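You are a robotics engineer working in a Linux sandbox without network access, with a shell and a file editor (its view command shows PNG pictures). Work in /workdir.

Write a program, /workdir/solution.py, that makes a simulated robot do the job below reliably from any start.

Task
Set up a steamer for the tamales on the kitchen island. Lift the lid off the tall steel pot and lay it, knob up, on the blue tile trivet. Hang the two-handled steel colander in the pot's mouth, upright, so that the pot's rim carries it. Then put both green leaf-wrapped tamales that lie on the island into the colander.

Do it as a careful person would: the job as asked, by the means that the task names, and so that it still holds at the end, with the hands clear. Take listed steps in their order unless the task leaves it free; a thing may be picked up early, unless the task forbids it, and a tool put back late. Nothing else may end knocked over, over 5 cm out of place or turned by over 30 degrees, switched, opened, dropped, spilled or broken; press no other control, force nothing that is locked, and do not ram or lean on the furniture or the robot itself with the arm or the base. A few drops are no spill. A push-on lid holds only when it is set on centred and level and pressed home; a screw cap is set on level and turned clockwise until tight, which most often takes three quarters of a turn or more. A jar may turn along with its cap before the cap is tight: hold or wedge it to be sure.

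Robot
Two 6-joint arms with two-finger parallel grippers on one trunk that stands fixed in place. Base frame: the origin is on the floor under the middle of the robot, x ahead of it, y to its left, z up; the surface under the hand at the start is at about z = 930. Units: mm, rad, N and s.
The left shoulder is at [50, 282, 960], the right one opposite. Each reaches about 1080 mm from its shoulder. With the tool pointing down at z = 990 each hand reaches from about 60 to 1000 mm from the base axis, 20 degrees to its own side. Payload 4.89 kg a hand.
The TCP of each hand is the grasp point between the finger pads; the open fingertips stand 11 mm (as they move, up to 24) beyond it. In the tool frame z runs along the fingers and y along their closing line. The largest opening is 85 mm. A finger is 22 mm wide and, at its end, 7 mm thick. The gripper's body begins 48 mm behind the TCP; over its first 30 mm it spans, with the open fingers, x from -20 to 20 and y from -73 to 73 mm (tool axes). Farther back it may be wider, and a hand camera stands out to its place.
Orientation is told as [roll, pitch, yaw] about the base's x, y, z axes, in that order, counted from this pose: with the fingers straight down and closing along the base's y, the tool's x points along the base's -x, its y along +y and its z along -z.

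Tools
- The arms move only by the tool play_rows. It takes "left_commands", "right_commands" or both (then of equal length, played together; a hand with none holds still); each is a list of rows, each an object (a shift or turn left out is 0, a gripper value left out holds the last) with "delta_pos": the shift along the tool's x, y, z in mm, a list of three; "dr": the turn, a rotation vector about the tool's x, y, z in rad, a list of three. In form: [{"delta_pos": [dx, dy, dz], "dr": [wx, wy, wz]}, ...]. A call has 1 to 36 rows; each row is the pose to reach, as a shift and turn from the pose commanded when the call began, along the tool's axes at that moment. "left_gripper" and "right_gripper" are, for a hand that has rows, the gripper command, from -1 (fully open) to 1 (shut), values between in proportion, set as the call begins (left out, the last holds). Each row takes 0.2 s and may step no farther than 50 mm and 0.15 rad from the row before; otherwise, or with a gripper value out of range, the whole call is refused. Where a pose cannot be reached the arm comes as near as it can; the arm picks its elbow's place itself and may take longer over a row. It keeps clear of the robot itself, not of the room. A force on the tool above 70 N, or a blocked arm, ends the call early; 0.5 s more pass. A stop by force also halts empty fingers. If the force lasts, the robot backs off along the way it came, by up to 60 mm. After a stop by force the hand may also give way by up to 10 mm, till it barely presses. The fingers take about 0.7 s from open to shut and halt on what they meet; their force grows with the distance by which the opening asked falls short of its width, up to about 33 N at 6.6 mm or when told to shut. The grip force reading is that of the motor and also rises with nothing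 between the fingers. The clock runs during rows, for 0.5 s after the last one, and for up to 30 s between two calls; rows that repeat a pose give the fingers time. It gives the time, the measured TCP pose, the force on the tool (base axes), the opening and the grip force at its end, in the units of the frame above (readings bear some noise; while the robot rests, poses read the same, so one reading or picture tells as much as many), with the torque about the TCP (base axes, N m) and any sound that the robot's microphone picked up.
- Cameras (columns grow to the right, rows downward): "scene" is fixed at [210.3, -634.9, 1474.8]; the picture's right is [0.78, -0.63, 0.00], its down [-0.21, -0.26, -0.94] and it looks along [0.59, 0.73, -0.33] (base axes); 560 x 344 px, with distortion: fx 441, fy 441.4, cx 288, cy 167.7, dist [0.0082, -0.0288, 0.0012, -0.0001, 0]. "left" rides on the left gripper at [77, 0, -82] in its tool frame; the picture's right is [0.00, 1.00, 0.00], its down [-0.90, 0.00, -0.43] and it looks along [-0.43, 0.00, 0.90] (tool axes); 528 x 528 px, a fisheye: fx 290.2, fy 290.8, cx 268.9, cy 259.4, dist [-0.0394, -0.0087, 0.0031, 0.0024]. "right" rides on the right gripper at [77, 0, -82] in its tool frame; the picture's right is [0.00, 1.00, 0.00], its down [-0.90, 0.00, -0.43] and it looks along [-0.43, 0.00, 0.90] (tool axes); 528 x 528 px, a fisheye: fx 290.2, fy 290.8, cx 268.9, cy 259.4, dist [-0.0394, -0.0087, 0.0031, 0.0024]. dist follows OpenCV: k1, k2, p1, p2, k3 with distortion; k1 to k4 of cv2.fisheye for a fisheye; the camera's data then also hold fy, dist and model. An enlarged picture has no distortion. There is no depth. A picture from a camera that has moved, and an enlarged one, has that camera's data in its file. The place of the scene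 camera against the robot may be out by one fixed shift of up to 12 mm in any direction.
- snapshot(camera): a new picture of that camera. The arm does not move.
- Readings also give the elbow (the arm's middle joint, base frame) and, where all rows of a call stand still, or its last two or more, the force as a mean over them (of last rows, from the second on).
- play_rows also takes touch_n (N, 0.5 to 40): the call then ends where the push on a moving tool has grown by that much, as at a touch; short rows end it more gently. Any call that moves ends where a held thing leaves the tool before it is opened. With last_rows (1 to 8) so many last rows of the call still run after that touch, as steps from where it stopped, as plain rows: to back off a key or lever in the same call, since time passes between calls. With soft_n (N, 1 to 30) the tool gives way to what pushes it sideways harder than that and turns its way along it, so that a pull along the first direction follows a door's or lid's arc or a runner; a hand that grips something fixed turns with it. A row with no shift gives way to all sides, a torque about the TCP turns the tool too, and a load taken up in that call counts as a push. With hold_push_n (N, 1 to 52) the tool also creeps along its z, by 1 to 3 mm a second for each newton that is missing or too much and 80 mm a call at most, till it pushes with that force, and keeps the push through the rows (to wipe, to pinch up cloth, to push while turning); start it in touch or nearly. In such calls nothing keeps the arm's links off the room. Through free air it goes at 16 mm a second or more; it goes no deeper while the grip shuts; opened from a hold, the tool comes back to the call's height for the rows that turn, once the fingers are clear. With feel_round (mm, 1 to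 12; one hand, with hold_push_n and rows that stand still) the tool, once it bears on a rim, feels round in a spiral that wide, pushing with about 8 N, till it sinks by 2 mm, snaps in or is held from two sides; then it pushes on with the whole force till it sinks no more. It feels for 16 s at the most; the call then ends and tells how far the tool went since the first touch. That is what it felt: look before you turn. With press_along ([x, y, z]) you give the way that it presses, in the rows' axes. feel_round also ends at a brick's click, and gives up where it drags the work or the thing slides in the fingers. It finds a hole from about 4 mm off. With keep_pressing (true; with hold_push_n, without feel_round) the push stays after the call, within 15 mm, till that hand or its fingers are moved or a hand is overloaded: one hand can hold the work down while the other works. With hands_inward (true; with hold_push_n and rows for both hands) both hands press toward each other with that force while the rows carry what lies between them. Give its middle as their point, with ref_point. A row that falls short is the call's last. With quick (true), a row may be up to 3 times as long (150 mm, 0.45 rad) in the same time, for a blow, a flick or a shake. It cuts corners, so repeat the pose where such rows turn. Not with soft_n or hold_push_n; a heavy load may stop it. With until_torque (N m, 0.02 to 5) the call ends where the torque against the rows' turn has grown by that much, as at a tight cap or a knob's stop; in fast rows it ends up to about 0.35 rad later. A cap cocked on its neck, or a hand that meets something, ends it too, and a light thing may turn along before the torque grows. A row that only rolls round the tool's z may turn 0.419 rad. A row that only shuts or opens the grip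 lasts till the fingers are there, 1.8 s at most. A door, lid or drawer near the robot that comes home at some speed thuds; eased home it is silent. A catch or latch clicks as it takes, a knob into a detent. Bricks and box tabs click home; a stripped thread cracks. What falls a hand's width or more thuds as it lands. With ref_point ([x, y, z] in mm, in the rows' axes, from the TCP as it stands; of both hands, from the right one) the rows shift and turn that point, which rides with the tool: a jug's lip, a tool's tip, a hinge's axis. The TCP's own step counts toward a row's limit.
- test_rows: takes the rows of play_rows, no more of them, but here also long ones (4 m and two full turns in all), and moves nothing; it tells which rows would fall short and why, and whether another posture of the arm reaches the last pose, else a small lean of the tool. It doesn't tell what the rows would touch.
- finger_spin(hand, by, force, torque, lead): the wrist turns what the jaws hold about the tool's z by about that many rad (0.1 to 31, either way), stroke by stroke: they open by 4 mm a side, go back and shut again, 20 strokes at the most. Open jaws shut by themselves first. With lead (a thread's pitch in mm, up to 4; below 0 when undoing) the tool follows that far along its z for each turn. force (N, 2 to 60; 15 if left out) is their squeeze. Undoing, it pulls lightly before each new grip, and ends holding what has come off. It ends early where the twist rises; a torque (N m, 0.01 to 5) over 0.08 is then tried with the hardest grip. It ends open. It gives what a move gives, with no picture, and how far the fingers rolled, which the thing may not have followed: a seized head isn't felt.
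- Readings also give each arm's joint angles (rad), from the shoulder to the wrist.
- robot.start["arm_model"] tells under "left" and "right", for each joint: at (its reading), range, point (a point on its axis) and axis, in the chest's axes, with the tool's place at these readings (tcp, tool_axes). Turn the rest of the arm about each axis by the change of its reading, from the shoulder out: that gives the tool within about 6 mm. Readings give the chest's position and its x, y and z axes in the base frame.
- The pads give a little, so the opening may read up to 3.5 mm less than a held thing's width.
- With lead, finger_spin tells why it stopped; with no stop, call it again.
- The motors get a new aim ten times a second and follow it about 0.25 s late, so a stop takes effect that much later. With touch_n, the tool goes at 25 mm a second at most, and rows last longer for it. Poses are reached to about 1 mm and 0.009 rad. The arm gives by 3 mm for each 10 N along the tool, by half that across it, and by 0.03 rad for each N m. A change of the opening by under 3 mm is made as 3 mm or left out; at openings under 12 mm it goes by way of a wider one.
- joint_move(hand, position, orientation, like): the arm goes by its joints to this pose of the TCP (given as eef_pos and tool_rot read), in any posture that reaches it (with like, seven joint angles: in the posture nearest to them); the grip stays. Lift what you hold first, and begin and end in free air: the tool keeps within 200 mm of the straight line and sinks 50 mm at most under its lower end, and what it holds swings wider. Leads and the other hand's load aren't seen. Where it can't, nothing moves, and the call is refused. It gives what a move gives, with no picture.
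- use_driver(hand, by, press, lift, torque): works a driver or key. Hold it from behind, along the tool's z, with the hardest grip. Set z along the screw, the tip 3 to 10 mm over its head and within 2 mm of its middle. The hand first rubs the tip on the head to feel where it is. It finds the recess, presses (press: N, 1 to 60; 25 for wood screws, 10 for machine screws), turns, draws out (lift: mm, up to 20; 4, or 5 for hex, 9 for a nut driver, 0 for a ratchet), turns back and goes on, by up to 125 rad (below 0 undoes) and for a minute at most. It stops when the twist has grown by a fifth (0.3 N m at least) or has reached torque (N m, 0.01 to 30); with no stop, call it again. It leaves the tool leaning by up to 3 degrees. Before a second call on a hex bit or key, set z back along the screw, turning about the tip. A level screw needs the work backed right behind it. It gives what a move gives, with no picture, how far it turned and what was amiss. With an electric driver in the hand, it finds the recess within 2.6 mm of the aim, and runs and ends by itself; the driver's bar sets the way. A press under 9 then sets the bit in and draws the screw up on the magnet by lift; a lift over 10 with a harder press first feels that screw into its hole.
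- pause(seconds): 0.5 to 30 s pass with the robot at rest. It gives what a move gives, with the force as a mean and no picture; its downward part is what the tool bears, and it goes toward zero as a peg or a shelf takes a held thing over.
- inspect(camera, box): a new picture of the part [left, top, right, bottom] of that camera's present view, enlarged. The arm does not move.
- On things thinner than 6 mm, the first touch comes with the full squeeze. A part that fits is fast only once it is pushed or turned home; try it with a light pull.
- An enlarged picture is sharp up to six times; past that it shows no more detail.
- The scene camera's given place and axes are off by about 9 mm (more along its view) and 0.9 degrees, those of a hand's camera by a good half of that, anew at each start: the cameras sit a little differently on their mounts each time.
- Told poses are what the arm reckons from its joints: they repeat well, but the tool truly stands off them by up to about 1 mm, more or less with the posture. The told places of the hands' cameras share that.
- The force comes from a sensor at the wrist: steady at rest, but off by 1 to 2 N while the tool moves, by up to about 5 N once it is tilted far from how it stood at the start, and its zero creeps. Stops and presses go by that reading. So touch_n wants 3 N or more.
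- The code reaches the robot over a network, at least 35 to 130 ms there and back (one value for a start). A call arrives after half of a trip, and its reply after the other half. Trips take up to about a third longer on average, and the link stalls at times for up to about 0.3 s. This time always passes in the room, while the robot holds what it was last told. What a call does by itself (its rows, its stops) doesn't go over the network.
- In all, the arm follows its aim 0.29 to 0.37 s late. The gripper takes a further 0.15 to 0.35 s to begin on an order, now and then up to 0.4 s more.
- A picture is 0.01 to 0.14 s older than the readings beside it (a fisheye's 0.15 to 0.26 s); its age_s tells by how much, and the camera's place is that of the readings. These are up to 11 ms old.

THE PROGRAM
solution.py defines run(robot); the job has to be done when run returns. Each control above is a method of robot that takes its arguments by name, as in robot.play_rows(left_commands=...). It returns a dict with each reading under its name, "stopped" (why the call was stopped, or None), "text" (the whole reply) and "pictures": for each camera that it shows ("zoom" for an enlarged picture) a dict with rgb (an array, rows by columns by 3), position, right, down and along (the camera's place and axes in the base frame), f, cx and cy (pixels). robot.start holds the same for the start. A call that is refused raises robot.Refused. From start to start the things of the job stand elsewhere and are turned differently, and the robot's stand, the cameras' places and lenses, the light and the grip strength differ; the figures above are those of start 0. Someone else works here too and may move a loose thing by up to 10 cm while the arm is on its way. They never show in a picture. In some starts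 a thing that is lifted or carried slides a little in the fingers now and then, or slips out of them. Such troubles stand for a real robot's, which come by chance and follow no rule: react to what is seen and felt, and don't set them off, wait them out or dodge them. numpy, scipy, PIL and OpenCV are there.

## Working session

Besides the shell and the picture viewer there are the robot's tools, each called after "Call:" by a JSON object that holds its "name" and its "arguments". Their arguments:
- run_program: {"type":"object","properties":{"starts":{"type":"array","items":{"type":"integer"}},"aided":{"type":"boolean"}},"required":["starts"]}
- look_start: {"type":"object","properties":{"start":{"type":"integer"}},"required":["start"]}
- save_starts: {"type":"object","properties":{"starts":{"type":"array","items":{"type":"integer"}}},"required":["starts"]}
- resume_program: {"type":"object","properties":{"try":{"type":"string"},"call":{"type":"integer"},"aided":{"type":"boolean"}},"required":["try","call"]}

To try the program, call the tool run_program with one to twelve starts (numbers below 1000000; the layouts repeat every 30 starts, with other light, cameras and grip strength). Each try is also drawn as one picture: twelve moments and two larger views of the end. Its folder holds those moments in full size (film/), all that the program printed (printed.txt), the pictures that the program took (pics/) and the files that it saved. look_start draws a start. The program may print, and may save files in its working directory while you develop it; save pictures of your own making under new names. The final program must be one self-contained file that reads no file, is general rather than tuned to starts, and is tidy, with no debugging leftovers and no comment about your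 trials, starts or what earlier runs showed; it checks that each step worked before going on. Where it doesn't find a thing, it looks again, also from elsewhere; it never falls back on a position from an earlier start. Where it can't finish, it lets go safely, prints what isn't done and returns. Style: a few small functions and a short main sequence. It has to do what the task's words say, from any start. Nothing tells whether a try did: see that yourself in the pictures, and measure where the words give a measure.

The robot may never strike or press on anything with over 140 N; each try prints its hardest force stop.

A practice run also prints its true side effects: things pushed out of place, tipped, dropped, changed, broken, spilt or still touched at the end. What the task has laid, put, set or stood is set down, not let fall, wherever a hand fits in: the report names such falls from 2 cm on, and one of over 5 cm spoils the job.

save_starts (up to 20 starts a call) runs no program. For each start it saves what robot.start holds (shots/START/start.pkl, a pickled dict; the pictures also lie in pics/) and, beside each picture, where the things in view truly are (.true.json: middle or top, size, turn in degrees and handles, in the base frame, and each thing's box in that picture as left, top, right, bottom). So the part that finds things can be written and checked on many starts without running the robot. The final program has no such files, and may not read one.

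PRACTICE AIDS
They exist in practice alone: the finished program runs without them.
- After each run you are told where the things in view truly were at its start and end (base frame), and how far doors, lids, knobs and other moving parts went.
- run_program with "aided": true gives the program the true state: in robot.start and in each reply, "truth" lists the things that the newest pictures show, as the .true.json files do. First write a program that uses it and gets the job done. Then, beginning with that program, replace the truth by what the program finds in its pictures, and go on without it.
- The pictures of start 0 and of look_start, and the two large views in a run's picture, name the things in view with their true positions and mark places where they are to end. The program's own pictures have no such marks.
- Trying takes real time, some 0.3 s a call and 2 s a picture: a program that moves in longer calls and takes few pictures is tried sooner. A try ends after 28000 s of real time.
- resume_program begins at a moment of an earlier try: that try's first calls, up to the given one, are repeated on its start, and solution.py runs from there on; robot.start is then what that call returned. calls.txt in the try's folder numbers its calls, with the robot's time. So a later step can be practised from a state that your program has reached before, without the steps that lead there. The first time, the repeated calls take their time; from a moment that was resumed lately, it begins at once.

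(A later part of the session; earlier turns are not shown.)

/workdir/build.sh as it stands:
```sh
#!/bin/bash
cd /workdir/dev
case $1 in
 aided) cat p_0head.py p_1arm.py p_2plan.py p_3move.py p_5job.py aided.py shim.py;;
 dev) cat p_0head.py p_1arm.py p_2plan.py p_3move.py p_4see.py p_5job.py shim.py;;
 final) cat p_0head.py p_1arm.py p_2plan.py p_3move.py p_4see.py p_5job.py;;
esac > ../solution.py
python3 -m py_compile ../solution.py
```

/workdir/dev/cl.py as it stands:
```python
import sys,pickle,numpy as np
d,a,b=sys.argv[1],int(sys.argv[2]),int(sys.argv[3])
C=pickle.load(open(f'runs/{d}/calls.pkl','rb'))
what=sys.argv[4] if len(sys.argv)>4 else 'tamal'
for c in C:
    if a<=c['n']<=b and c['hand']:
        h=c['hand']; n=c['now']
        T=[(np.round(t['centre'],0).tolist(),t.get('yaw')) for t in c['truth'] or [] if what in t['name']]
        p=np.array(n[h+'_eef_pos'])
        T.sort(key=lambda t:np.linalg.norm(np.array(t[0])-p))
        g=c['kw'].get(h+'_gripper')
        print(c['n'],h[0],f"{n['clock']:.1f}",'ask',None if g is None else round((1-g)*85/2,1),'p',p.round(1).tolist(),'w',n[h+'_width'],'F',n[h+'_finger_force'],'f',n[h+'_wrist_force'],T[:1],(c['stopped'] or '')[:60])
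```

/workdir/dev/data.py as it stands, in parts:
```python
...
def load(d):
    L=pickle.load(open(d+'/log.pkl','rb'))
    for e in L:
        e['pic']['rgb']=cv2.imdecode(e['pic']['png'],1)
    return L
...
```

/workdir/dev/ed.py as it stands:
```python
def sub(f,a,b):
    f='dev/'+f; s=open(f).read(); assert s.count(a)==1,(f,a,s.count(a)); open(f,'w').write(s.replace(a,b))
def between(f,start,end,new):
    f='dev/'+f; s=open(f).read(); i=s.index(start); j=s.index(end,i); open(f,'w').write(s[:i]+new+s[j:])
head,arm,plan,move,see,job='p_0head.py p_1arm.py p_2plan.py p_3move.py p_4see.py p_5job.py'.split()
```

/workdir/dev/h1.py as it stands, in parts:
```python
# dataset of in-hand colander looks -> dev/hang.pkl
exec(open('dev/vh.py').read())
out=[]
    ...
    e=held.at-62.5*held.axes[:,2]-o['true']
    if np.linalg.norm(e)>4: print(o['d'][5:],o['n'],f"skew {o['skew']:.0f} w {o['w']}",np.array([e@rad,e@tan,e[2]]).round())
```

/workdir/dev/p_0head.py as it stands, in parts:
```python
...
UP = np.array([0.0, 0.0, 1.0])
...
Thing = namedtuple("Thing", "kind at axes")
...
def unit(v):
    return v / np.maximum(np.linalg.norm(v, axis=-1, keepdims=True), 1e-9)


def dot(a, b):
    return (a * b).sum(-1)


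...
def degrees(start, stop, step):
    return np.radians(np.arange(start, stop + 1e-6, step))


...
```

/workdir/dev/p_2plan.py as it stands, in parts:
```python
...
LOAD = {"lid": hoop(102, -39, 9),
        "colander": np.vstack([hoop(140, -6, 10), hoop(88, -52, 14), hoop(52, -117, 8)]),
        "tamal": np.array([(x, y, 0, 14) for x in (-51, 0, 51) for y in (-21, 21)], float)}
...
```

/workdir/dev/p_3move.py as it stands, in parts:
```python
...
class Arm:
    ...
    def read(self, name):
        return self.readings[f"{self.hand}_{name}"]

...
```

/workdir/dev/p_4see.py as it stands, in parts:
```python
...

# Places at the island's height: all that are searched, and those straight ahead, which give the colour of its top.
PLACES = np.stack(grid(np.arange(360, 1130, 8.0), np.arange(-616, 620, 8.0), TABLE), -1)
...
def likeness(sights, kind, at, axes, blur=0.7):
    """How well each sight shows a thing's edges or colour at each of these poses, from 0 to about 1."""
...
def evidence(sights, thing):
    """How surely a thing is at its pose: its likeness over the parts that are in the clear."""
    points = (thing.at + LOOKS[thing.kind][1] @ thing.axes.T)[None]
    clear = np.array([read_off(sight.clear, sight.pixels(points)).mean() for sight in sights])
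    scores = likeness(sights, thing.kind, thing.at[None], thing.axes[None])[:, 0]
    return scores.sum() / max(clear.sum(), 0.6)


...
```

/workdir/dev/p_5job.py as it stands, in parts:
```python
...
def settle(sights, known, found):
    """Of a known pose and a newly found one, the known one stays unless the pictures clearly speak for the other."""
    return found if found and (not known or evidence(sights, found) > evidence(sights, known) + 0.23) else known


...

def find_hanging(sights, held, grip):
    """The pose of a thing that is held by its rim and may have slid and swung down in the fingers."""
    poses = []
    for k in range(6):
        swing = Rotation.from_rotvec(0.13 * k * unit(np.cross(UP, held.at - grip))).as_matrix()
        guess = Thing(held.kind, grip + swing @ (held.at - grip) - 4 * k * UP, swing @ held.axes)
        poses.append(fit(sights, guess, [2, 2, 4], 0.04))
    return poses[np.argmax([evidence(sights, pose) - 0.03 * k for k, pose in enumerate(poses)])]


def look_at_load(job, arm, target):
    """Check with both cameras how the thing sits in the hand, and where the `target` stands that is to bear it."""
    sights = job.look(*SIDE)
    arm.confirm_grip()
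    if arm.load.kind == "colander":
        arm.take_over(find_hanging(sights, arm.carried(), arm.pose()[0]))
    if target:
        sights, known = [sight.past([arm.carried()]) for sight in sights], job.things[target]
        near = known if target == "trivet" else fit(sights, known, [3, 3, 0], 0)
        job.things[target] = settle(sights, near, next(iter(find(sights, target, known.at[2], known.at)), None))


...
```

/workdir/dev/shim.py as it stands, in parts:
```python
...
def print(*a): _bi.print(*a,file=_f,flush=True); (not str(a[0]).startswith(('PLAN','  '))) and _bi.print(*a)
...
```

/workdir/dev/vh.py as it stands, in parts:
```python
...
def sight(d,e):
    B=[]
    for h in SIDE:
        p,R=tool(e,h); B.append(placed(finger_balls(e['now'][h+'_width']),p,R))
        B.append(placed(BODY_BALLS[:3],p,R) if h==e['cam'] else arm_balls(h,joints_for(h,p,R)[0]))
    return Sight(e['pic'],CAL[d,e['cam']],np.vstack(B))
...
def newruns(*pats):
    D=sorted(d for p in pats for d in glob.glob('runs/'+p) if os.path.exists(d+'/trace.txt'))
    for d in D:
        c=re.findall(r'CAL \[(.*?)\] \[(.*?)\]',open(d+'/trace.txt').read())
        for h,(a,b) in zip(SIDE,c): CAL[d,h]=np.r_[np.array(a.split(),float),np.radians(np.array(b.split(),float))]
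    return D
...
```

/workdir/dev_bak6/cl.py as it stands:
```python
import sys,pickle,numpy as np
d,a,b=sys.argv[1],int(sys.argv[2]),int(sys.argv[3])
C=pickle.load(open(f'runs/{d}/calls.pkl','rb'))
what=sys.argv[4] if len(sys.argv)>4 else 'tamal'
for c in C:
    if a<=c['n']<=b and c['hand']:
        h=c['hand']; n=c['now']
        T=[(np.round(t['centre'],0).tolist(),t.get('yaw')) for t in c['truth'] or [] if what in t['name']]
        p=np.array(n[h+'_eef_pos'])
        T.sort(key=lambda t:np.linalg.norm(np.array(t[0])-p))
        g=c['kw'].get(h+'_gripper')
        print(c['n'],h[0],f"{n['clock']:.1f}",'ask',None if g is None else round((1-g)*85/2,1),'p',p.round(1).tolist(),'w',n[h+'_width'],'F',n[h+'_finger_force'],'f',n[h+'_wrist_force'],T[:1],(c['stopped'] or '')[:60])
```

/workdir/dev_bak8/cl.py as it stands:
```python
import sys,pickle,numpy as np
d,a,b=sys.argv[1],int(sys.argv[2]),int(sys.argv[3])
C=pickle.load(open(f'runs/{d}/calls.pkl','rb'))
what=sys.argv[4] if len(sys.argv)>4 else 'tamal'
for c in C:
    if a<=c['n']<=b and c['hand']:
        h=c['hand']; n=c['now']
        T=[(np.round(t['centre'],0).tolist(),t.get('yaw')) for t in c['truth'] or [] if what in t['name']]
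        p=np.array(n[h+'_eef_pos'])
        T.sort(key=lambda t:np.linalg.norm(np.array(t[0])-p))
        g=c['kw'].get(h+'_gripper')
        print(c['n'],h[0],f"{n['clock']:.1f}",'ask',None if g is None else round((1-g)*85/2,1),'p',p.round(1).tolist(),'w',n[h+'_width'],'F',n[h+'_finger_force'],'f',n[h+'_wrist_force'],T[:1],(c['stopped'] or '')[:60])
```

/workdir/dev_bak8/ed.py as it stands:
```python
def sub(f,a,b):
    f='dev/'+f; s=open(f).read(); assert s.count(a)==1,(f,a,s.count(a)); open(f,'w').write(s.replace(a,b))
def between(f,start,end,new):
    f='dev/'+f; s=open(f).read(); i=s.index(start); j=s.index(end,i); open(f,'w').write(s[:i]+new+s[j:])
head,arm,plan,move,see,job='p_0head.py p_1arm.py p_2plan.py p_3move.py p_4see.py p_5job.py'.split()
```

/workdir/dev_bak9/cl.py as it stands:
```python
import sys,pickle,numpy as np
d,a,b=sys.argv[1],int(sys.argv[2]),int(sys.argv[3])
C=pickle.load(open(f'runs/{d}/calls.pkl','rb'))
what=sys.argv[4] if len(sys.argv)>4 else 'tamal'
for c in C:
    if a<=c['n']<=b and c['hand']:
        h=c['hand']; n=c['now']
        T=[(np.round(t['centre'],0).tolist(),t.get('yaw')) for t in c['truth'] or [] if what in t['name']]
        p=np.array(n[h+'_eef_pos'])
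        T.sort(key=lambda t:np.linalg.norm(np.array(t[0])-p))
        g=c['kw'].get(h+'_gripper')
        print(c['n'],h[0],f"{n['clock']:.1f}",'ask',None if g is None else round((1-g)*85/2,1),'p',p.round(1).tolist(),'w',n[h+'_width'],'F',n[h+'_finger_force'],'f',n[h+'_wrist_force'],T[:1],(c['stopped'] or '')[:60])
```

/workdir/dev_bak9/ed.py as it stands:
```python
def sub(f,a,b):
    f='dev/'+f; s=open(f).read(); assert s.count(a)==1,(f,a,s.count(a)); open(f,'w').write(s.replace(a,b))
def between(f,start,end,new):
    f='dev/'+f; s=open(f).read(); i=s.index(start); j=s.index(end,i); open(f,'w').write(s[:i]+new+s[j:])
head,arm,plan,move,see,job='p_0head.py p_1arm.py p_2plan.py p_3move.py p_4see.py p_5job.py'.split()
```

```bash
cd /workdir && cat > dev/h2.py <<'E'
exec(open('dev/vh.py').read())
from multiprocessing import Pool
newruns('05*','06*','07*')
s=open('dev/p_5job.py').read(); exec(s[s.index('def find_hanging'):s.index('def look_at_load')])
O=pickle.load(open('dev/hang.pkl','rb'))
def fit_in(sights,held,grip,shift,turn):
    # fit with doubts along (radial, tangential, up)
    rad=unit((held.at-grip)*[1,1,0]); F=np.c_[rad,np.cross(UP,rad),UP]
    poses=[]
    for k in range(6):
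        swing=Rotation.from_rotvec(0.13*k*F[:,1]).as_matrix()
        thing=Thing(held.kind,grip+swing@(held.at-grip)-4*k*UP,swing@held.axes)
        chance,doubt=np.random.default_rng(0),np.r_[shift,turn]; mean,spread=np.zeros(6),np.eye(6)
        for blur in np.geomspace(1.8,0.7,12):
            tries=chance.multivariate_normal(mean,spread,300)
            turns=Rotation.from_rotvec((tries[:,3:]*doubt[3:])@F.T).as_matrix()
            scores=likeness(sights,thing.kind,thing.at+(tries[:,:3]*doubt[:3])@F.T,turns@thing.axes,blur).sum(0)
            best=tries[np.argsort(0.002*dot(tries,tries)-scores)[:30]]
            mean,spread=best.mean(0),1.1*np.cov(best.T)+0.15*spread
        c=mean*doubt; poses.append(Thing(thing.kind,thing.at+F@c[:3],Rotation.from_rotvec(F@c[3:]).as_matrix()@thing.axes))
    return poses[np.argmax([evidence(sights,p)-0.03*k for k,p in enumerate(poses)])]
def one(o):
    for e in o['E']: e['pic']['rgb']=cv2.imdecode(e['pic']['png'],1)
    S=[sight(o['d'],e) for e in o['E']]; held=Thing(*o['held']); g=o['grip']
    rad=unit((held.at-g)*[1,1,0]); tan=np.cross(UP,rad)
    y=o['R'][:,1]; n=unit(np.cross(y,held.axes[:,2])); nom=held._replace(at=held.at-n*((held.at-g)@n))
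    A=find_hanging(S,held,g)
    R={'prior':held,'nominal':nom,'free':A,'freenom':find_hanging(S,nom,g),'con':fit_in(S,nom,g,[2,.5,4],[.01,.04,.04])}
    return {k:(np.array([(e:=t.at-62.5*t.axes[:,2]-o['true'])@rad,e@tan,e[2]]),evidence(S,t),np.degrees(np.arccos(np.clip(t.axes[:,2]@held.axes[:,2],-1,1)))) for k,t in R.items()}
with Pool(2) as P: X=P.map(one,O)
pickle.dump(X,open('dev/hang_res.pkl','wb'))
old=np.array([o['d'].startswith('runs/073') and o['skew']<-5 for o in O]); sk=np.array([abs(o['skew'])>15 for o in O])
for name,m in (('straight',~sk),('skewed',sk&~old)):
    print(name,m.sum())
    for k in X[0]:
        E=np.array([x[k][0] for x in X])[m]; h=np.hypot(E[:,0],E[:,1])
        print(f'  {k:8s} mean',E.mean(0).round(1),'sd',E.std(0).round(1),f'horiz p50 {np.median(h):.1f} p90 {np.percentile(h,90):.1f} max {h.max():.1f}')
for o,x in zip(O,X):
    if abs(o['skew'])>15 or abs(x['prior'][0][2])>4: print(o['d'][5:],f"{o['skew']:.0f}",' | '.join(f"{k[:5]} {x[k][0].round().astype(int)} {x[k][1]:.2f} t{x[k][2]:.0f}" for k in ('nominal','free','con')))
E
time python3 dev/h2.py
```

```text
straight 84
  prior    mean [-1.2 -0.3 -0.3] sd [1.  2.1 4.7] horiz p50 2.1 p90 4.0 max 6.4
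  nominal  mean [-1.2 -0.4 -0.3] sd [1.  2.  4.7] horiz p50 2.1 p90 3.9 max 5.9
  free     mean [-0.5  0.4  1. ] sd [2.  1.8 1.8] horiz p50 2.2 p90 3.9 max 8.0
  freenom  mean [-0.5  0.4  1. ] sd [2.  1.9 1.8] horiz p50 2.3 p90 4.0 max 8.0
  con      mean [-0.5 -0.   0.7] sd [2.4 2.1 2.2] horiz p50 2.4 p90 5.2 max 7.9
skewed 9
  prior    mean [-1.2 -0.7 -0.5] sd [1.  1.2 1. ] horiz p50 2.0 p90 2.9 max 3.1
  nominal  mean [-1.2 -0.9 -0.5] sd [1.  1.2 1. ] horiz p50 1.5 p90 3.1 max 3.3
  free     mean [ 0.4 -0.6  0.6] sd [2.3 2.5 1.2] horiz p50 2.3 p90 4.6 max 7.2
  freenom  mean [ 1.1 -0.3  0.2] sd [3.3 2.5 0.5] horiz p50 3.6 p90 6.7 max 8.3
  con      mean [ 1.6 -0.8  0.5] sd [3.1 1.3 0.8] horiz p50 3.1 p90 4.9 max 7.3
051_start33 1 nomin [-4 -2 -5] 0.12 t0 | free [ 3  2 -2] 0.47 t6 | con [ 7 -1 -5] 0.37 t6
051_start37 -0 nomin [ 2  0 38] 0.06 t0 | free [-2  1  4] 0.43 t8 | con [-2  0  4] 0.43 t8
052_start30 0 nomin [-1  2  8] 0.21 t0 | free [-3 -1  1] 0.54 t2 | con [1 2 0] 0.46 t1
052_start7 -0 nomin [1 1 6] 0.30 t0 | free [ 0 -2  2] 0.46 t1 | con [2 1 1] 0.44 t2
065_start33 -0 nomin [-4 -1 -6] 0.24 t0 | free [-1  2 -1] 0.43 t2 | con [ 0 -1 -3] 0.41 t2
065_start44 -0 nomin [-1 -4  6] 0.27 t0 | free [-1  0  0] 0.46 t1 | con [-1 -3  2] 0.43 t1
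066_start48 0 nomin [-2  2  4] 0.36 t0 | free [-1  1  1] 0.55 t1 | con [-1  1  1] 0.54 t0
073_start132 -20 nomin [ 0 -2  0] 0.36 t0 | free [ 2  1 -1] 0.43 t2 | con [ 2  0 -1] 0.43 t1
073_start145 -30 nomin [-2  1  1] 0.26 t0 | free [ 1 -5  1] 0.36 t3 | con [1 0 0] 0.36 t1
073_start175 -30 nomin [0 4 5] 0.26 t0 | free [ 4 -3  1] 0.42 t2 | con [1 3 1] 0.36 t2
073_start85 -30 nomin [-1  1 -1] 0.25 t0 | free [  6 -12   2] 0.35 t3 | con [4 0 0] 0.33 t2
074_start132 -20 nomin [-1 -2  0] 0.37 t0 | free [0 2 0] 0.44 t2 | con [ 4 -2  0] 0.44 t2
074_start145 -20 nomin [-3 -1  0] 0.36 t0 | free [-1 -2 -1] 0.38 t0 | con [-1 -2 -1] 0.38 t0
074_start175 -30 nomin [-1  0  0] 0.29 t0 | free [ 2 -1  4] 0.40 t2 | con [7 1 1] 0.41 t1
074_start55 -30 nomin [-1  1 -1] 0.29 t0 | free [-2  2  1] 0.36 t1 | con [-2  2  1] 0.36 t1
074_start85 -30 nomin [-1  0 -2] 0.21 t0 | free [ 4 -1  0] 0.33 t1 | con [4 0 0] 0.33 t2
076_start205 -30 nomin [ 0 -1 -1] 0.32 t0 | free [ 4 -6  0] 0.41 t1 | con [ 3 -2 -1] 0.37 t1
076_start235 -30 nomin [-3 -1 -1] 0.23 t0 | free [-3  2  0] 0.32 t0 | con [-1 -1  1] 0.31 t1
076_start265 -30 nomin [-1 -3  2] 0.22 t0 | free [ 0 -1  0] 0.38 t3 | con [-1 -2  2] 0.38 t2
076_start295 -30 nomin [0 0 0] 0.28 t0 | free [ 2 -1  1] 0.36 t1 | con [ 1 -1  1] 0.36 t1
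real	2m5.756s
user	4m1.076s
sys	0m0.772s
```

```bash
cd /workdir && cat > dev/h3.py <<'E'
exec(open('dev/vh.py').read())
O=pickle.load(open('dev/hang.pkl','rb')); X=pickle.load(open('dev/hang_res.pkl','rb'))
rows=[]
for o,x in zip(O,X):
    if o['d'].startswith('runs/073') and o['skew']<-5: continue
    m=re.search(r'\[%d\] LOAD colander.*?-> pot(\[.*?\]) t\d+ e(\[.*?\])'%o['n'],open(o['d']+'/trace.txt').read())
    if not m: continue
    pe=np.array(eval(m[2]),float); held=Thing(*o['held']); rad=unit((held.at-o['grip'])*[1,1,0]); tan=np.cross(UP,rad); pe=np.array([pe@rad,pe@tan])
    gain=x['free'][1]-x['prior'][1]
    r={k:np.linalg.norm(x[k][0][:2]-pe) for k in ('prior','free','con')}
    for th in (0.15,0.23): r[f's{th}']=r['free'] if gain>th else r['prior']
    r['mean']=np.linalg.norm((x['prior'][0][:2]+x['free'][0][:2])/2-pe); r['pot']=np.linalg.norm(pe)
    rows.append((abs(o['skew'])>15,r))
    if max(r.values())>6: print(o['d'][5:],f"{o['skew']:.0f}",m[1],'pot e',m[2],{k:round(float(v)) for k,v in r.items()},f'{gain:.2f}')
for sk in (False,True):
    for k in rows[0][1]:
        h=np.array([r[k] for s,r in rows if s==sk]); print(sk,k,f'p50 {np.median(h):.1f} p90 {np.percentile(h,90):.1f} max {h.max():.1f}')
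E
python3 dev/h3.py
```

```text
051_start33 1 [888, 81, 1102] pot e [-1, 1, 0] {'prior': 2, 'free': 4, 'con': 8, 's0.15': 4, 's0.23': 4, 'mean': 1, 'pot': 1} 0.37
051_start63 -0 [887, 83, 1102] pot e [-2, 3, 0] {'prior': 6, 'free': 1, 'con': 5, 's0.15': 6, 's0.23': 6, 'mean': 3, 'pot': 4} 0.13
065_start39 -0 [938, 69, 1102] pot e [-2, -4, 0] {'prior': 4, 'free': 5, 'con': 9, 's0.15': 4, 's0.23': 4, 'mean': 4, 'pot': 4} 0.12
067_start64 -0 [915, 87, 1102] pot e [-1, 1, 0] {'prior': 7, 'free': 5, 'con': 7, 's0.15': 5, 's0.23': 7, 'mean': 6, 'pot': 1} 0.19
067_start71 -0 [828, -82, 1102] pot e [4, -3, 0] {'prior': 4, 'free': 7, 'con': 2, 's0.15': 7, 's0.23': 4, 'mean': 5, 'pot': 5} 0.20
067_start75 -10 [963, 15, 1102] pot e [-2, 0, 0] {'prior': 4, 'free': 7, 'con': 10, 's0.15': 4, 's0.23': 4, 'mean': 5, 'pot': 2} 0.11
068_start107 -0 [956, 164, 1102] pot e [-1, 1, 0] {'prior': 3, 'free': 2, 'con': 6, 's0.15': 2, 's0.23': 3, 'mean': 1, 'pot': 1} 0.20
068_start91 -0 [906, 68, 1102] pot e [-3, 1, 0] {'prior': 5, 'free': 6, 'con': 8, 's0.15': 6, 's0.23': 5, 'mean': 5, 'pot': 3} 0.17
070_start102 0 [1006, 85, 1102] pot e [1, 3, 0] {'prior': 6, 'free': 5, 'con': 6, 's0.15': 6, 's0.23': 6, 'mean': 5, 'pot': 3} 0.13
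070_start94 0 [923, 94, 1102] pot e [7, 8, 0] {'prior': 11, 'free': 10, 'con': 12, 's0.15': 10, 's0.23': 10, 'mean': 11, 'pot': 11} 0.33
074_start175 -30 [1073, -221, 1102] pot e [10, -4, 0] {'prior': 11, 'free': 9, 'con': 4, 's0.15': 11, 's0.23': 11, 'mean': 10, 'pot': 11} 0.12
074_start85 -30 [1062, -215, 1102] pot e [-1, 2, 0] {'prior': 2, 'free': 6, 'con': 6, 's0.15': 2, 's0.23': 2, 'mean': 4, 'pot': 2} 0.12
076_start205 -30 [1059, -218, 1102] pot e [-4, -1, 0] {'prior': 3, 'free': 7, 'con': 6, 's0.15': 3, 's0.23': 3, 'mean': 5, 'pot': 4} 0.09
False prior p50 2.7 p90 5.2 max 11.4
False free p50 2.8 p90 4.7 max 10.0
False con p50 2.9 p90 5.7 max 12.4
False s0.15 p50 2.4 p90 4.8 max 10.0
False s0.23 p50 2.7 p90 5.0 max 10.0
False mean p50 2.2 p90 4.2 max 10.7
False pot p50 2.2 p90 4.0 max 10.6
True prior p50 1.7 p90 4.9 max 11.5
True free p50 4.1 p90 7.6 max 9.3
True con p50 3.8 p90 6.3 max 6.3
True s0.15 p50 1.7 p90 4.9 max 11.5
True s0.23 p50 1.7 p90 4.9 max 11.5
True mean p50 2.2 p90 5.9 max 10.3
True pot p50 2.0 p90 6.2 max 10.8
```

```bash
cd /workdir && for s in 070_start94 074_start175; do grep -B6 -A2 "LOAD colander" runs/$s/trace.txt | grep -v CLOSE | sed 's/lid\[[^|]*| //' | cut -c1-150; done; python3 - <<'E'
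import pickle,re,glob,numpy as np
C=pickle.load(open('runs/076_start205/calls.pkl','rb'))
print([c['stopped'] for c in C if c['n']==89])
# pot error: survey before vs. look at load
a=[];b=[]
for f in sorted(glob.glob('runs/0[567]*/trace.txt')):
    last=None
    for l in open(f):
        if 'SURVEY' in l:
            m=re.search(r'pot(\[.*?\]) t\d+ e(\[.*?\])',l); last=m and np.array(eval(m[2]))
        m=re.search(r'LOAD colander.*-> pot(\[.*?\]) t\d+ e(\[.*?\])',l)
        if m and last is not None: a.append(np.linalg.norm(last[:2])); b.append(np.linalg.norm(eval(m[2])[:2]))
a,b=np.array(a),np.array(b); print(len(a),np.percentile(a,[50,90,97]),np.percentile(b,[50,90,97])); print([(round(x),round(y)) for x,y in zip(a,b) if max(x,y)>5])
E
```

```text
The colander is not where it was.
  [55] SURVEY True in=0 colander[518, 41, 1055] t0 e[-1, 0, 0] 0.56 | pot[922, 92, 1102] t0 e[6, 6, 0] 0.70 | trivet[936, 353, 938] t0 e[-1, 3, 0] 0.0
  [55] PLAN colander left 6.2 [ 816.  111. 1130.]
  [72] LOAD colander[920, 95, 1270] t2 e[-1, 2, 6] -> pot[923, 94, 1102] t0 e[7, 8, 0]
    [74] stop stopped in row 22 (left hand): the force on the tool changed by as much as was asked; the 
  [82] SURVEY True in=0 colander[922, 94, 1150] t8 e[8, 9, 0] 0.45 | pot[922, 94, 1102] t0 e[6, 7, 0] 0.02 | trivet[936, 353, 938] t0 e[-1, 3, 0] 0.01
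  [82] PLAN colander left 7.5 [ 821.  131. 1130.]
  [99] LOAD colander[919, 94, 1268] t2 e[0, 3, 6] -> pot[924, 93, 1102] t0 e[8, 7, 0]
    [101] stop stopped in row 21 (left hand): the force on the tool changed by as much as was asked; the 
  [109] SURVEY True in=0 colander[924, 89, 1150] t6 e[9, 3, 0] 0.47 | pot[924, 89, 1102] t0 e[7, 2, 0] 0.07 | trivet[936, 353, 938] t0 e[-1, 3, 0] 0.0
    [62] stop stopped in row 11 (left hand): the force on the tool changed by as much as was asked; the 
  [70] SURVEY True in=0 colander[506, -204, 1055] t0 e[1, -2, 0] 0.54 | pot[1067, -215, 1102] t0 e[4, 2, 0] 0.58 | trivet[894, 210, 938] t0 e[-3, 1, 0
  [70] PLAN colander right -3.7 [ 985. -146. 1130.]
  [87] LOAD colander[1048, -221, 1256] t8 e[6, -2, 0] -> pot[1073, -221, 1102] t0 e[10, -4, 0]
    [89] stop stopped in row 21 (right hand): the force on the tool changed by as much as was asked; the
  [97] SURVEY True in=0 colander[1067, -217, 1150] t0 e[5, -1, 0] 0.40 | pot[1067, -217, 1102] t0 e[4, 0, 0] 0.05 | trivet[894, 210, 938] t0 e[-3, 1, 
["stopped in row 20 (right hand): the force on the tool changed by as much as was asked; the commanded pose now lies on the row's line, as far along as the tool got"]
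103 [2.23606798 3.60555128 5.        ] [ 2.23606798  4.40232989 10.29827823]
[(8, 11), (9, 11), (3, 201), (4, 11), (8, 3), (2, 5)]
```

```bash
cd /workdir && python3 - <<'E'
exec(open('dev/ed.py').read())
sub(job,'''    return poses[np.argmax([evidence(sights, pose) - 0.03 * k for k, pose in enumerate(poses)])]
''','''    return settle(sights, held, poses[np.argmax([evidence(sights, pose) - 0.03 * k for k, pose in enumerate(poses)])])
''')
E
./build.sh dev; awk 'length>120' dev/p_*.py | wc -l
```

```text
0
```

Call:
{"name": "run_program", "arguments": {"starts": [205,85,175,325,355,37,30,44], "aided": true}}

```text
start 205: the program ran to its end; ended at 353 s after 171 calls; force stops 0; side effects: leaf-wrapped tamal was let fall 3 cm into its place; picture: runs/077_start205/film.png
truly, at the start (base frame, mm): stock pot lid middle [1063.0, -217.0, 1123.0], turned -11.0 degrees; tile trivet middle [897.0, 209.0, 934.0], turned -90.0 degrees; colander middle [505.0, -202.0, 992.0], turned 0.0 degrees; stock pot middle [1063.0, -217.0, 1016.0], turned -11.0 degrees; leaf-wrapped tamal middle [577.0, -484.0, 944.0], turned 153.0 degrees; leaf-wrapped tamal middle [900.0, -449.0, 944.0], turned 144.0 degrees; block of cheese middle [599.0, 120.0, 950.0]
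truly, at the end (base frame, mm): stock pot lid middle [894.0, 210.0, 965.0], turned 105.0 degrees; tile trivet middle [897.0, 209.0, 934.0], turned -90.0 degrees; colander middle [1067.0, -211.0, 1088.0], turned -79.0 degrees; stock pot middle [1063.0, -217.0, 1016.0], turned -11.0 degrees; leaf-wrapped tamal middle [1055.0, -210.0, 1076.0], turned 177.0 degrees; leaf-wrapped tamal middle [1059.0, -236.0, 1101.0], turned 176.0 degrees

start 85: the program ran to its end; ended at 385 s after 192 calls; force stops 0; side effects: none; picture: runs/077_start85/film.png
truly, at the start (base frame, mm): stock pot lid middle [1063.0, -217.0, 1123.0], turned -11.0 degrees; tile trivet middle [897.0, 209.0, 934.0], turned -90.0 degrees; colander middle [505.0, -202.0, 992.0], turned 0.0 degrees; stock pot middle [1063.0, -217.0, 1016.0], turned -11.0 degrees; leaf-wrapped tamal middle [577.0, -484.0, 944.0], turned 153.0 degrees; leaf-wrapped tamal middle [900.0, -449.0, 944.0], turned 144.0 degrees; block of cheese middle [599.0, 120.0, 950.0]
truly, at the end (base frame, mm): stock pot lid middle [892.0, 208.0, 965.0], turned 98.0 degrees; tile trivet middle [897.0, 209.0, 934.0], turned -90.0 degrees; colander middle [1062.0, -222.0, 1087.0], turned 54.0 degrees; stock pot middle [1060.0, -220.0, 1016.0], turned -12.0 degrees; leaf-wrapped tamal middle [1047.0, -228.0, 1106.0], turned 173.0 degrees
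The left arm did not get there: stopped in row 4 (left hand): the held thing left the tool; the commanded pose is now the measured one.

start 175: the program ran to its end; ended at 340 s after 163 calls; force stops 0; side effects: leaf-wrapped tamal was let fall 3 cm into its place; picture: runs/077_start175/film.png
truly, at the start (base frame, mm): stock pot lid middle [1063.0, -217.0, 1123.0], turned -11.0 degrees; tile trivet middle [897.0, 209.0, 934.0], turned -90.0 degrees; colander middle [505.0, -202.0, 992.0], turned 0.0 degrees; stock pot middle [1063.0, -217.0, 1016.0], turned -11.0 degrees; leaf-wrapped tamal middle [577.0, -484.0, 944.0], turned 153.0 degrees; leaf-wrapped tamal middle [900.0, -449.0, 944.0], turned 144.0 degrees; block of cheese middle [599.0, 120.0, 950.0]
truly, at the end (base frame, mm): stock pot lid middle [895.0, 209.0, 965.0], turned 109.0 degrees; tile trivet middle [897.0, 209.0, 934.0], turned -90.0 degrees; colander middle [1061.0, -220.0, 1087.0], turned 56.0 degrees; stock pot middle [1060.0, -220.0, 1016.0], turned -13.0 degrees; leaf-wrapped tamal middle [1050.0, -219.0, 1077.0], turned 171.0 degrees; leaf-wrapped tamal middle [1069.0, -228.0, 1102.0], turned 171.0 degrees

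start 325: the program ran to its end; ended at 346 s after 165 calls; force stops 0; side effects: leaf-wrapped tamal was let fall 2 cm into its place; picture: runs/077_start325/film.png
truly, at the start (base frame, mm): stock pot lid middle [1063.0, -217.0, 1123.0], turned -11.0 degrees; tile trivet middle [897.0, 209.0, 934.0], turned -90.0 degrees; colander middle [505.0, -202.0, 992.0], turned 0.0 degrees; stock pot middle [1063.0, -217.0, 1016.0], turned -11.0 degrees; leaf-wrapped tamal middle [577.0, -484.0, 944.0], turned 153.0 degrees; leaf-wrapped tamal middle [900.0, -449.0, 944.0], turned 144.0 degrees
truly, at the end (base frame, mm): stock pot lid middle [894.0, 209.0, 965.0], turned -25.0 degrees; tile trivet middle [897.0, 209.0, 934.0], turned -90.0 degrees; colander middle [1060.0, -219.0, 1087.0], turned 50.0 degrees; stock pot middle [1057.0, -220.0, 1016.0], turned -11.0 degrees; leaf-wrapped tamal middle [1049.0, -216.0, 1076.0], turned 172.0 degrees; leaf-wrapped tamal middle [1063.0, -224.0, 1101.0], turned 172.0 degrees

start 355: the program ran to its end; ended at 378 s after 190 calls; force stops 0; side effects: none; picture: runs/077_start355/film.png
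truly, at the start (base frame, mm): stock pot lid middle [1063.0, -217.0, 1123.0], turned -11.0 degrees; tile trivet middle [897.0, 209.0, 934.0], turned -90.0 degrees; colander middle [505.0, -202.0, 992.0], turned 0.0 degrees; stock pot middle [1063.0, -217.0, 1016.0], turned -11.0 degrees; leaf-wrapped tamal middle [577.0, -484.0, 944.0], turned 153.0 degrees; leaf-wrapped tamal middle [900.0, -449.0, 944.0], turned 144.0 degrees; block of cheese middle [599.0, 120.0, 950.0]
truly, at the end (base frame, mm): stock pot lid middle [892.0, 208.0, 965.0], turned 99.0 degrees; tile trivet middle [897.0, 209.0, 934.0], turned -90.0 degrees; colander middle [1065.0, -217.0, 1088.0], turned 31.0 degrees; stock pot middle [1058.0, -216.0, 1016.0], turned -10.0 degrees; leaf-wrapped tamal middle [1054.0, -216.0, 1075.0], turned 173.0 degrees; leaf-wrapped tamal middle [1057.0, -216.0, 1103.0], turned 173.0 degrees

start 37: the program ran to its end; ended at 272 s after 146 calls; force stops 0; side effects: none; picture: runs/077_start37/film.png
truly, at the start (base frame, mm): stock pot lid middle [799.0, 100.0, 1123.0], turned 90.0 degrees; tile trivet middle [918.0, 402.0, 934.0], turned -162.0 degrees; colander middle [501.0, 153.0, 992.0], turned 95.0 degrees; stock pot middle [799.0, 100.0, 1016.0], turned 90.0 degrees; leaf-wrapped tamal middle [437.0, -180.0, 944.0], turned 68.0 degrees; leaf-wrapped tamal middle [995.0, 18.0, 944.0], turned 45.0 degrees; block of cheese middle [499.0, 420.0, 950.0]
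truly, at the end (base frame, mm): stock pot lid middle [917.0, 401.0, 965.0], turned 127.0 degrees; tile trivet middle [918.0, 402.0, 934.0], turned -162.0 degrees; colander middle [800.0, 100.0, 1087.0], turned 127.0 degrees; stock pot middle [799.0, 100.0, 1016.0], turned 90.0 degrees; leaf-wrapped tamal middle [795.0, 98.0, 1079.0], turned 129.0 degrees; leaf-wrapped tamal middle [799.0, 101.0, 1107.0], turned 38.0 degrees
The colander is not where it was.

start 30: the program ran to its end; ended at 491 s after 266 calls; force stops 0; side effects: none; picture: runs/077_start30/film.png
truly, at the start (base frame, mm): stock pot lid middle [935.0, 117.0, 1123.0], turned 151.0 degrees; tile trivet middle [959.0, 465.0, 934.0], turned -104.0 degrees; colander middle [567.0, 242.0, 992.0], turned -93.0 degrees; stock pot middle [935.0, 117.0, 1016.0], turned 151.0 degrees; leaf-wrapped tamal middle [688.0, -66.0, 944.0], turned -102.0 degrees; leaf-wrapped tamal middle [963.0, -205.0, 944.0], turned 55.0 degrees; block of cheese middle [530.0, 516.0, 950.0]
truly, at the end (base frame, mm): stock pot lid middle [955.0, 464.0, 965.0], turned 145.0 degrees; tile trivet middle [959.0, 465.0, 934.0], turned -104.0 degrees; colander middle [935.0, 118.0, 1087.0], turned -71.0 degrees; stock pot middle [935.0, 118.0, 1016.0], turned 150.0 degrees; leaf-wrapped tamal middle [938.0, 117.0, 1079.0], turned -22.0 degrees; leaf-wrapped tamal middle [929.0, 120.0, 1106.0], turned 157.0 degrees
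The colander is not in the left hand.
The colander is not in the left hand.
The right arm did not get there: stopped in row 5 (right hand): the held thing left the tool; the commanded pose is now the measured one.

start 44: the program ran to its end; ended at 328 s after 171 calls; force stops 0; side effects: none; picture: runs/077_start44/film.png
truly, at the start (base frame, mm): stock pot lid middle [906.0, 41.0, 1123.0], turned 175.0 degrees; tile trivet middle [827.0, 385.0, 934.0], turned 51.0 degrees; colander middle [511.0, 20.0, 992.0], turned 90.0 degrees; stock pot middle [906.0, 41.0, 1016.0], turned 175.0 degrees; leaf-wrapped tamal middle [646.0, -232.0, 944.0], turned 139.0 degrees; leaf-wrapped tamal middle [1018.0, -167.0, 944.0], turned -57.0 degrees
truly, at the end (base frame, mm): stock pot lid middle [823.0, 387.0, 965.0], turned 151.0 degrees; tile trivet middle [827.0, 385.0, 934.0], turned 51.0 degrees; colander middle [906.0, 42.0, 1087.0], turned 49.0 degrees; stock pot middle [906.0, 41.0, 1016.0], turned 175.0 degrees; leaf-wrapped tamal middle [913.0, 38.0, 1078.0], turned 142.0 degrees; leaf-wrapped tamal middle [900.0, 40.0, 1104.0], turned 7.0 degrees
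The right arm did not get there: stopped in row 5 (right hand): the held thing left the tool; the commanded pose is now the measured one.
```

```bash
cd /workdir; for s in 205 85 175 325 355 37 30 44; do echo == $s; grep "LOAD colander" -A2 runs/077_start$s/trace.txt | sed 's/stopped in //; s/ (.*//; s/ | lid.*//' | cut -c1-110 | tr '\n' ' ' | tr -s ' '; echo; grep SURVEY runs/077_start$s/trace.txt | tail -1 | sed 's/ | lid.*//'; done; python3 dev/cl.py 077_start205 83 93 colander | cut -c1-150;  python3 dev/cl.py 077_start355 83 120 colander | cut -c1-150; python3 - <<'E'
import pickle
C=pickle.load(open('/workdir/runs/077_start85/calls.pkl','rb'))
for c in C[-30:]:
    T=[t['centre'] for t in c['truth'] or [] if 'tamal' in t['name']]
    if len(T)>1: last=(c['n'],T)
print(last)
E
```

```text
== 205
 [87] LOAD colander[1034, -220, 1256] t7 e[0, -3, 0] -> pot[1063, -218, 1102] t0 e[0, -1, 0] [89] stop row 21 [97] SURVEY True in=0 colander[1057, -218, 1150] t0 e[-6, -1, 0] 0.47 
  [171] SURVEY True in=2 colander[1058, -221, 1150] t6 e[-5, -6, 0] 0.45
== 85
 [108] LOAD colander[1037, -217, 1259] t7 e[-2, 0, 0] -> pot[1061, -216, 1102] t0 e[-2, 1, 0] [110] stop row 21 [118] SURVEY True in=0 colander[1062, -219, 1150] t0 e[-1, -2, 0] 0.38 
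  [192] SURVEY True in=2 colander[1064, -219, 1150] t0 e[2, 3, 0] 0.31
== 175
 [87] LOAD colander[1038, -216, 1257] t8 e[-1, 1, -1] -> pot[1061, -214, 1102] t0 e[-2, 3, 0] [89] stop row 21 [97] SURVEY True in=0 colander[1062, -217, 1150] t0 e[-1, -1, 0] 0.45 
  [163] SURVEY True in=2 colander[1063, -216, 1150] t0 e[2, 4, 0] 0.43
== 325
 [89] LOAD colander[1037, -217, 1259] t8 e[-2, 1, 6] -> pot[1060, -216, 1102] t0 e[-3, 1, 0] [91] stop row 21 [99] SURVEY True in=0 colander[1061, -219, 1150] t4 e[-1, -1, 0] 0.49 
  [165] SURVEY True in=2 colander[1058, -217, 1150] t0 e[-2, 2, 0] 0.36
== 355
 [87] LOAD colander[1037, -218, 1255] t7 e[-1, -1, 0] -> pot[1058, -216, 1102] t0 e[-5, 1, 0] [89] stop row 20 [97] SURVEY True in=0 colander[1059, -217, 1150] t7 e[-4, -1, 0] 0.46 -- [114] LOAD colander[1033, -216, 1257] t8 e[-1, 1, -1] -> pot[1055, -214, 1102] t0 e[-4, 2, 0] [116] stop row 22 [124] SURVEY True in=0 colander[1055, -217, 1150] t0 e[-1, -2, 0] 0.37 
  [190] SURVEY True in=2 colander[1056, -214, 1150] t7 e[-3, 0, 0] 0.51
== 37
 [74] LOAD colander[801, 103, 1259] t0 e[0, -2, -1] -> pot[798, 99, 1102] t0 e[-1, -1, 0] [84] SURVEY True in=0 colander[800, 102, 1150] t0 e[0, 2, 0] 0.38 [84] PLAN tamal left 11.1 [ 799. 104. 1083.] 
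  [146] SURVEY True in=2 colander[805, 107, 1150] t0 e[5, 7, 0] 0.35
== 30
 [61] LOAD colander[566, 240, 1106] t0 e[0, -2, 3] [63] stop row 11 [71] SURVEY True in=0 colander[565, 244, 1055] t0 e[-1, 1, 0] 0.55 -- [89] LOAD colander[566, 241, 1104] t0 e[-2, -1, 3] [91] stop row 12 [99] SURVEY True in=0 colander[567, 242, 1055] t0 e[-2, 0, 0] 0.54 -- [138] LOAD colander[539, 120, 1104] t0 e[0, 0, -1] [140] stop row 12 [148] SURVEY True in=0 colander[540, 120, 1055] t0 e[-1, 0, 0] 0.58 -- [165] LOAD colander[912, 118, 1259] t8 e[-2, -1, -2] -> pot[936, 119, 1102] t0 e[1, 2, 0] [167] stop row 21 [175] SURVEY True in=0 colander[937, 118, 1150] t0 e[1, 0, 0] 0.49 
  [266] SURVEY True in=2 colander[938, 120, 1150] t0 e[3, 2, 0] 0.46
== 44
 [60] LOAD colander[905, 40, 1263] t0 e[-2, -2, -1] -> pot[904, 40, 1102] t0 e[-2, -1, 0] [62] stop row 24 [70] SURVEY True in=0 colander[904, 40, 1150] t0 e[-2, -2, 0] 0.49 
  [171] SURVEY True in=2 colander[905, 42, 1150] t0 e[-1, 0, 0] 0.46
83 r 150.0 ask None p [955.7, -288.9, 1226.0] w 7.3 F 43.0 f [0.6, 1.3, -2.1] [([1041.0, -216.0, 1194.0], -78.0)] 
88 r 155.5 ask None p [960.4, -287.3, 1227.7] w 7.3 F 42.9 f [0.8, 1.5, -2.6] [([1047.0, -215.0, 1198.0], -78.0)] 
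89 r 160.7 ask None p [980.1, -288.5, 1128.8] w 6.6 F 42.6 f [4.0, 2.5, -0.9] [([1063.0, -217.0, 1088.0], -79.0)] stopped in row 21 (right hand): the 
90 r 163.5 ask 34.0 p [980.0, -287.0, 1128.1] w 34.3 F 0.0 f [0.6, 1.3, 0.7] [([1063.0, -217.0, 1087.0], -79.0)] 
91 r 164.4 ask None p [980.0, -287.0, 1128.0] w 34.3 F 0.0 f [0.6, 1.6, 0.6] [([1063.0, -217.0, 1087.0], -79.0)] 
92 r 166.3 ask None p [940.3, -280.3, 1186.4] w 34.3 F 0.0 f [0.9, 1.3, 0.6] [([1063.0, -217.0, 1087.0], -79.0)] 
93 r 170.5 ask 85.0 p [479.4, -401.5, 1398.3] w 84.7 F 0.0 f [0.4, 0.4, 3.2] [([1063.0, -217.0, 1087.0], -79.0)] 
83 r 145.0 ask None p [951.8, -156.1, 1224.2] w 5.5 F 42.6 f [3.2, -2.0, -6.6] [([1046.0, -217.0, 1193.0], 55.0)] 
88 r 149.7 ask None p [948.5, -153.9, 1226.0] w 5.5 F 41.9 f [4.1, -2.7, -7.2] [([1043.0, -214.0, 1195.0], 55.0)] 
89 r 154.2 ask None p [967.0, -153.5, 1141.8] w 5.5 F 42.6 f [5.6, -1.3, -5.3] [([1058.0, -214.0, 1101.0], 55.0)] stopped in row 20 (right hand): the 
90 r 156.0 ask 34.0 p [966.6, -153.5, 1142.0] w 34.0 F 0.1 f [2.6, -1.5, -2.5] [([1058.0, -212.0, 1088.0], 56.0)] 
91 r 156.9 ask None p [966.6, -153.5, 1142.0] w 34.0 F 0.1 f [2.6, -1.8, -2.6] [([1058.0, -212.0, 1088.0], 56.0)] 
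92 r 158.7 ask None p [922.9, -170.8, 1196.8] w 34.0 F 0.0 f [2.8, -2.1, -2.7] [([1058.0, -211.0, 1088.0], 57.0)] 
93 r 165.4 ask 85.0 p [481.1, -401.0, 1399.3] w 85.1 F 0.0 f [4.5, -2.3, -3.2] [([1058.0, -211.0, 1088.0], 57.0)] 
98 r 175.8 ask 44.0 p [938.1, -196.0, 1202.0] w 43.9 F 0.0 f [2.2, -0.8, -1.8] [([1058.0, -211.0, 1088.0], 57.0)] 
101 r 178.7 ask None p [946.1, -188.1, 1180.8] w 43.9 F 0.0 f [2.3, -1.6, -3.0] [([1058.0, -211.0, 1088.0], 57.0)] 
104 r 183.5 ask None p [959.6, -173.2, 1141.0] w 43.7 F 0.0 f [2.1, -1.0, -2.4] [([1058.0, -211.0, 1088.0], 57.0)] 
107 r 187.5 ask 0.0 p [960.1, -173.1, 1140.8] w 7.1 F 43.8 f [8.2, -0.7, -1.4] [([1057.0, -212.0, 1089.0], 56.0)] 
108 r 188.3 ask None p [960.1, -173.1, 1140.8] w 7.1 F 43.7 f [8.0, -0.6, -1.2] [([1057.0, -212.0, 1089.0], 56.0)] 
109 r 190.8 ask None p [948.6, -172.5, 1172.7] w 7.1 F 43.7 f [1.8, -2.0, -6.4] [([1045.0, -212.0, 1120.0], 55.0)] 
110 r 192.7 ask None p [961.0, -140.5, 1226.8] w 7.1 F 43.9 f [3.3, -2.6, -7.8] [([1043.0, -217.0, 1196.0], 34.0)] 
115 r 197.7 ask None p [964.3, -132.2, 1227.9] w 7.1 F 43.5 f [3.2, -3.0, -6.6] [([1040.0, -215.0, 1197.0], 30.0)] 
116 r 202.8 ask None p [984.7, -133.4, 1133.3] w 7.1 F 43.8 f [4.2, -1.3, -6.4] [([1056.0, -216.0, 1093.0], 30.0)] stopped in row 22 (right hand): the
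117 r 205.5 ask 34.0 p [984.4, -133.3, 1133.3] w 33.6 F 0.0 f [2.6, -2.3, -3.2] [([1056.0, -215.0, 1087.0], 31.0)] 
118 r 206.4 ask None p [984.4, -133.3, 1133.3] w 33.6 F 0.1 f [2.5, -2.6, -3.3] [([1056.0, -215.0, 1087.0], 31.0)] 
119 r 208.4 ask None p [936.5, -142.4, 1186.9] w 33.6 F 0.1 f [2.8, -1.6, -4.0] [([1056.0, -215.0, 1087.0], 31.0)] 
120 r 214.9 ask 85.0 p [480.6, -399.4, 1398.9] w 85.1 F 0.1 f [3.9, -3.0, -3.1] [([1056.0, -215.0, 1087.0], 31.0)] 
(192, [[1050.0, -221.0, 1076.0], [1047.0, -228.0, 1106.0]])
```

```bash
cd /workdir && python3 dev/cl.py 077_start30 49 64 colander | cut -c1-150; python3 dev/cl.py 077_start30 78 86 colander | cut -c1-150; grep "PLAN\|not in" runs/077_start30/trace.txt | cut -c1-90; python3 - <<'E'
import pickle
C=pickle.load(open('/workdir/runs/077_start30/calls.pkl','rb'))
for c in C[52:58]: print(c['n'],c['name'],c['now']['left_width'],c['now']['left_finger_force'])
E
```

```text
50 l 91.2 ask None p [490.2, 163.2, 1034.9] w 44.5 F 0.0 f [0.0, 0.5, 0.7] [([567.0, 242.0, 992.0], -93.0)] 
53 l 94.8 ask 0.0 p [491.2, 162.6, 1034.6] w 6.7 F 24.3 f [1.0, 1.0, 0.8] [([566.0, 242.0, 993.0], -93.0)] 
54 l 95.8 ask None p [491.2, 162.6, 1034.6] w 6.7 F 23.7 f [1.0, 0.9, 0.7] [([566.0, 242.0, 993.0], -93.0)] 
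55 l 97.3 ask None p [480.2, 162.7, 1065.2] w 13.7 F 11.3 f [-0.4, 0.2, -3.6] [([548.0, 236.0, 1003.0], -92.0)] 
57 l 101.0 ask None p [494.3, 160.1, 1085.3] w 7.6 F 23.4 f [0.1, 0.5, -3.2] [([566.0, 242.0, 1040.0], -91.0)] 
62 l 105.2 ask None p [492.8, 159.9, 1084.2] w 7.6 F 23.5 f [0.1, 0.8, -2.9] [([564.0, 242.0, 1038.0], -90.0)] 
63 l 108.2 ask None p [494.6, 159.9, 1037.0] w 7.6 F 24.0 f [-0.5, 0.3, 0.2] [([566.0, 243.0, 993.0], -90.0)] stopped in row 11 (left hand): the force
64 l 110.3 ask 34.0 p [493.9, 160.5, 1037.1] w 34.4 F 0.1 f [0.1, 0.4, 0.3] [([566.0, 243.0, 992.0], -91.0)] 
78 l 136.8 ask None p [460.3, 261.1, 1034.8] w 44.0 F 0.1 f [0.0, 0.6, 0.5] [([566.0, 243.0, 992.0], -91.0)] 
81 l 140.9 ask 0.0 p [460.4, 261.2, 1034.1] w 6.7 F 24.4 f [0.1, 0.2, 0.2] [([567.0, 243.0, 993.0], -91.0)] 
82 l 141.8 ask None p [460.4, 261.2, 1034.1] w 6.7 F 23.4 f [-0.2, 0.3, 0.1] [([567.0, 243.0, 993.0], -91.0)] 
83 l 143.5 ask None p [448.9, 261.0, 1065.5] w 14.0 F 11.5 f [0.2, 0.8, -3.5] [([547.0, 243.0, 1003.0], -91.0)] 
85 l 147.8 ask None p [459.1, 244.1, 1084.6] w 7.6 F 23.8 f [-0.5, 1.0, -3.0] [([568.0, 242.0, 1040.0], -82.0)] 
  [16] PLAN lid left 8.9 [953. 466. 994.]
  [43] PLAN colander left 5.3 [ 836.  155. 1130.]
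The colander is not in the left hand.
  [71] PLAN colander left 4.8 [ 836.  155. 1130.]
The colander is not in the left hand.
  [99] PLAN colander right -3.6 [ 836.  155. 1130.]
  [99] PLAN colander right 10.8 [ 573.   18. 1035.]
  [121] PLAN colander right -4.8 [ 830.  128. 1130.]
  [121] PLAN colander right 10.8 [ 445.   70. 1035.]
  [148] PLAN colander left 4.8 [ 832.   99. 1130.]
  [175] PLAN tamal left 6.2 [ 936.  119. 1082.]
  [206] PLAN tamal right -16.3 [ 900.   94. 1114.]
  [206] PLAN tamal right 10.6 [602.  -1. 949.]
  [235] PLAN tamal left 8.2 [ 934.  117. 1109.]
52 snapshot 44.5 0.0
53 play_rows 6.7 24.3
54 play_rows 6.7 23.7
55 play_rows 13.7 11.3
56 pause 7.6 24.0
57 play_rows 7.6 23.4
```

```bash
cd /workdir && ./build.sh final && cp solution.py final_078.py && grep -c "truth\|pickle\|open(" solution.py; ls runs | sed 's/.*start//' | sort -n | uniq | awk '$1>=200' | tr '\n' ' '
```

```text
0
200 201 202 203 204 205 206 207 208 209 210 211 235 265 295 325 355 
```

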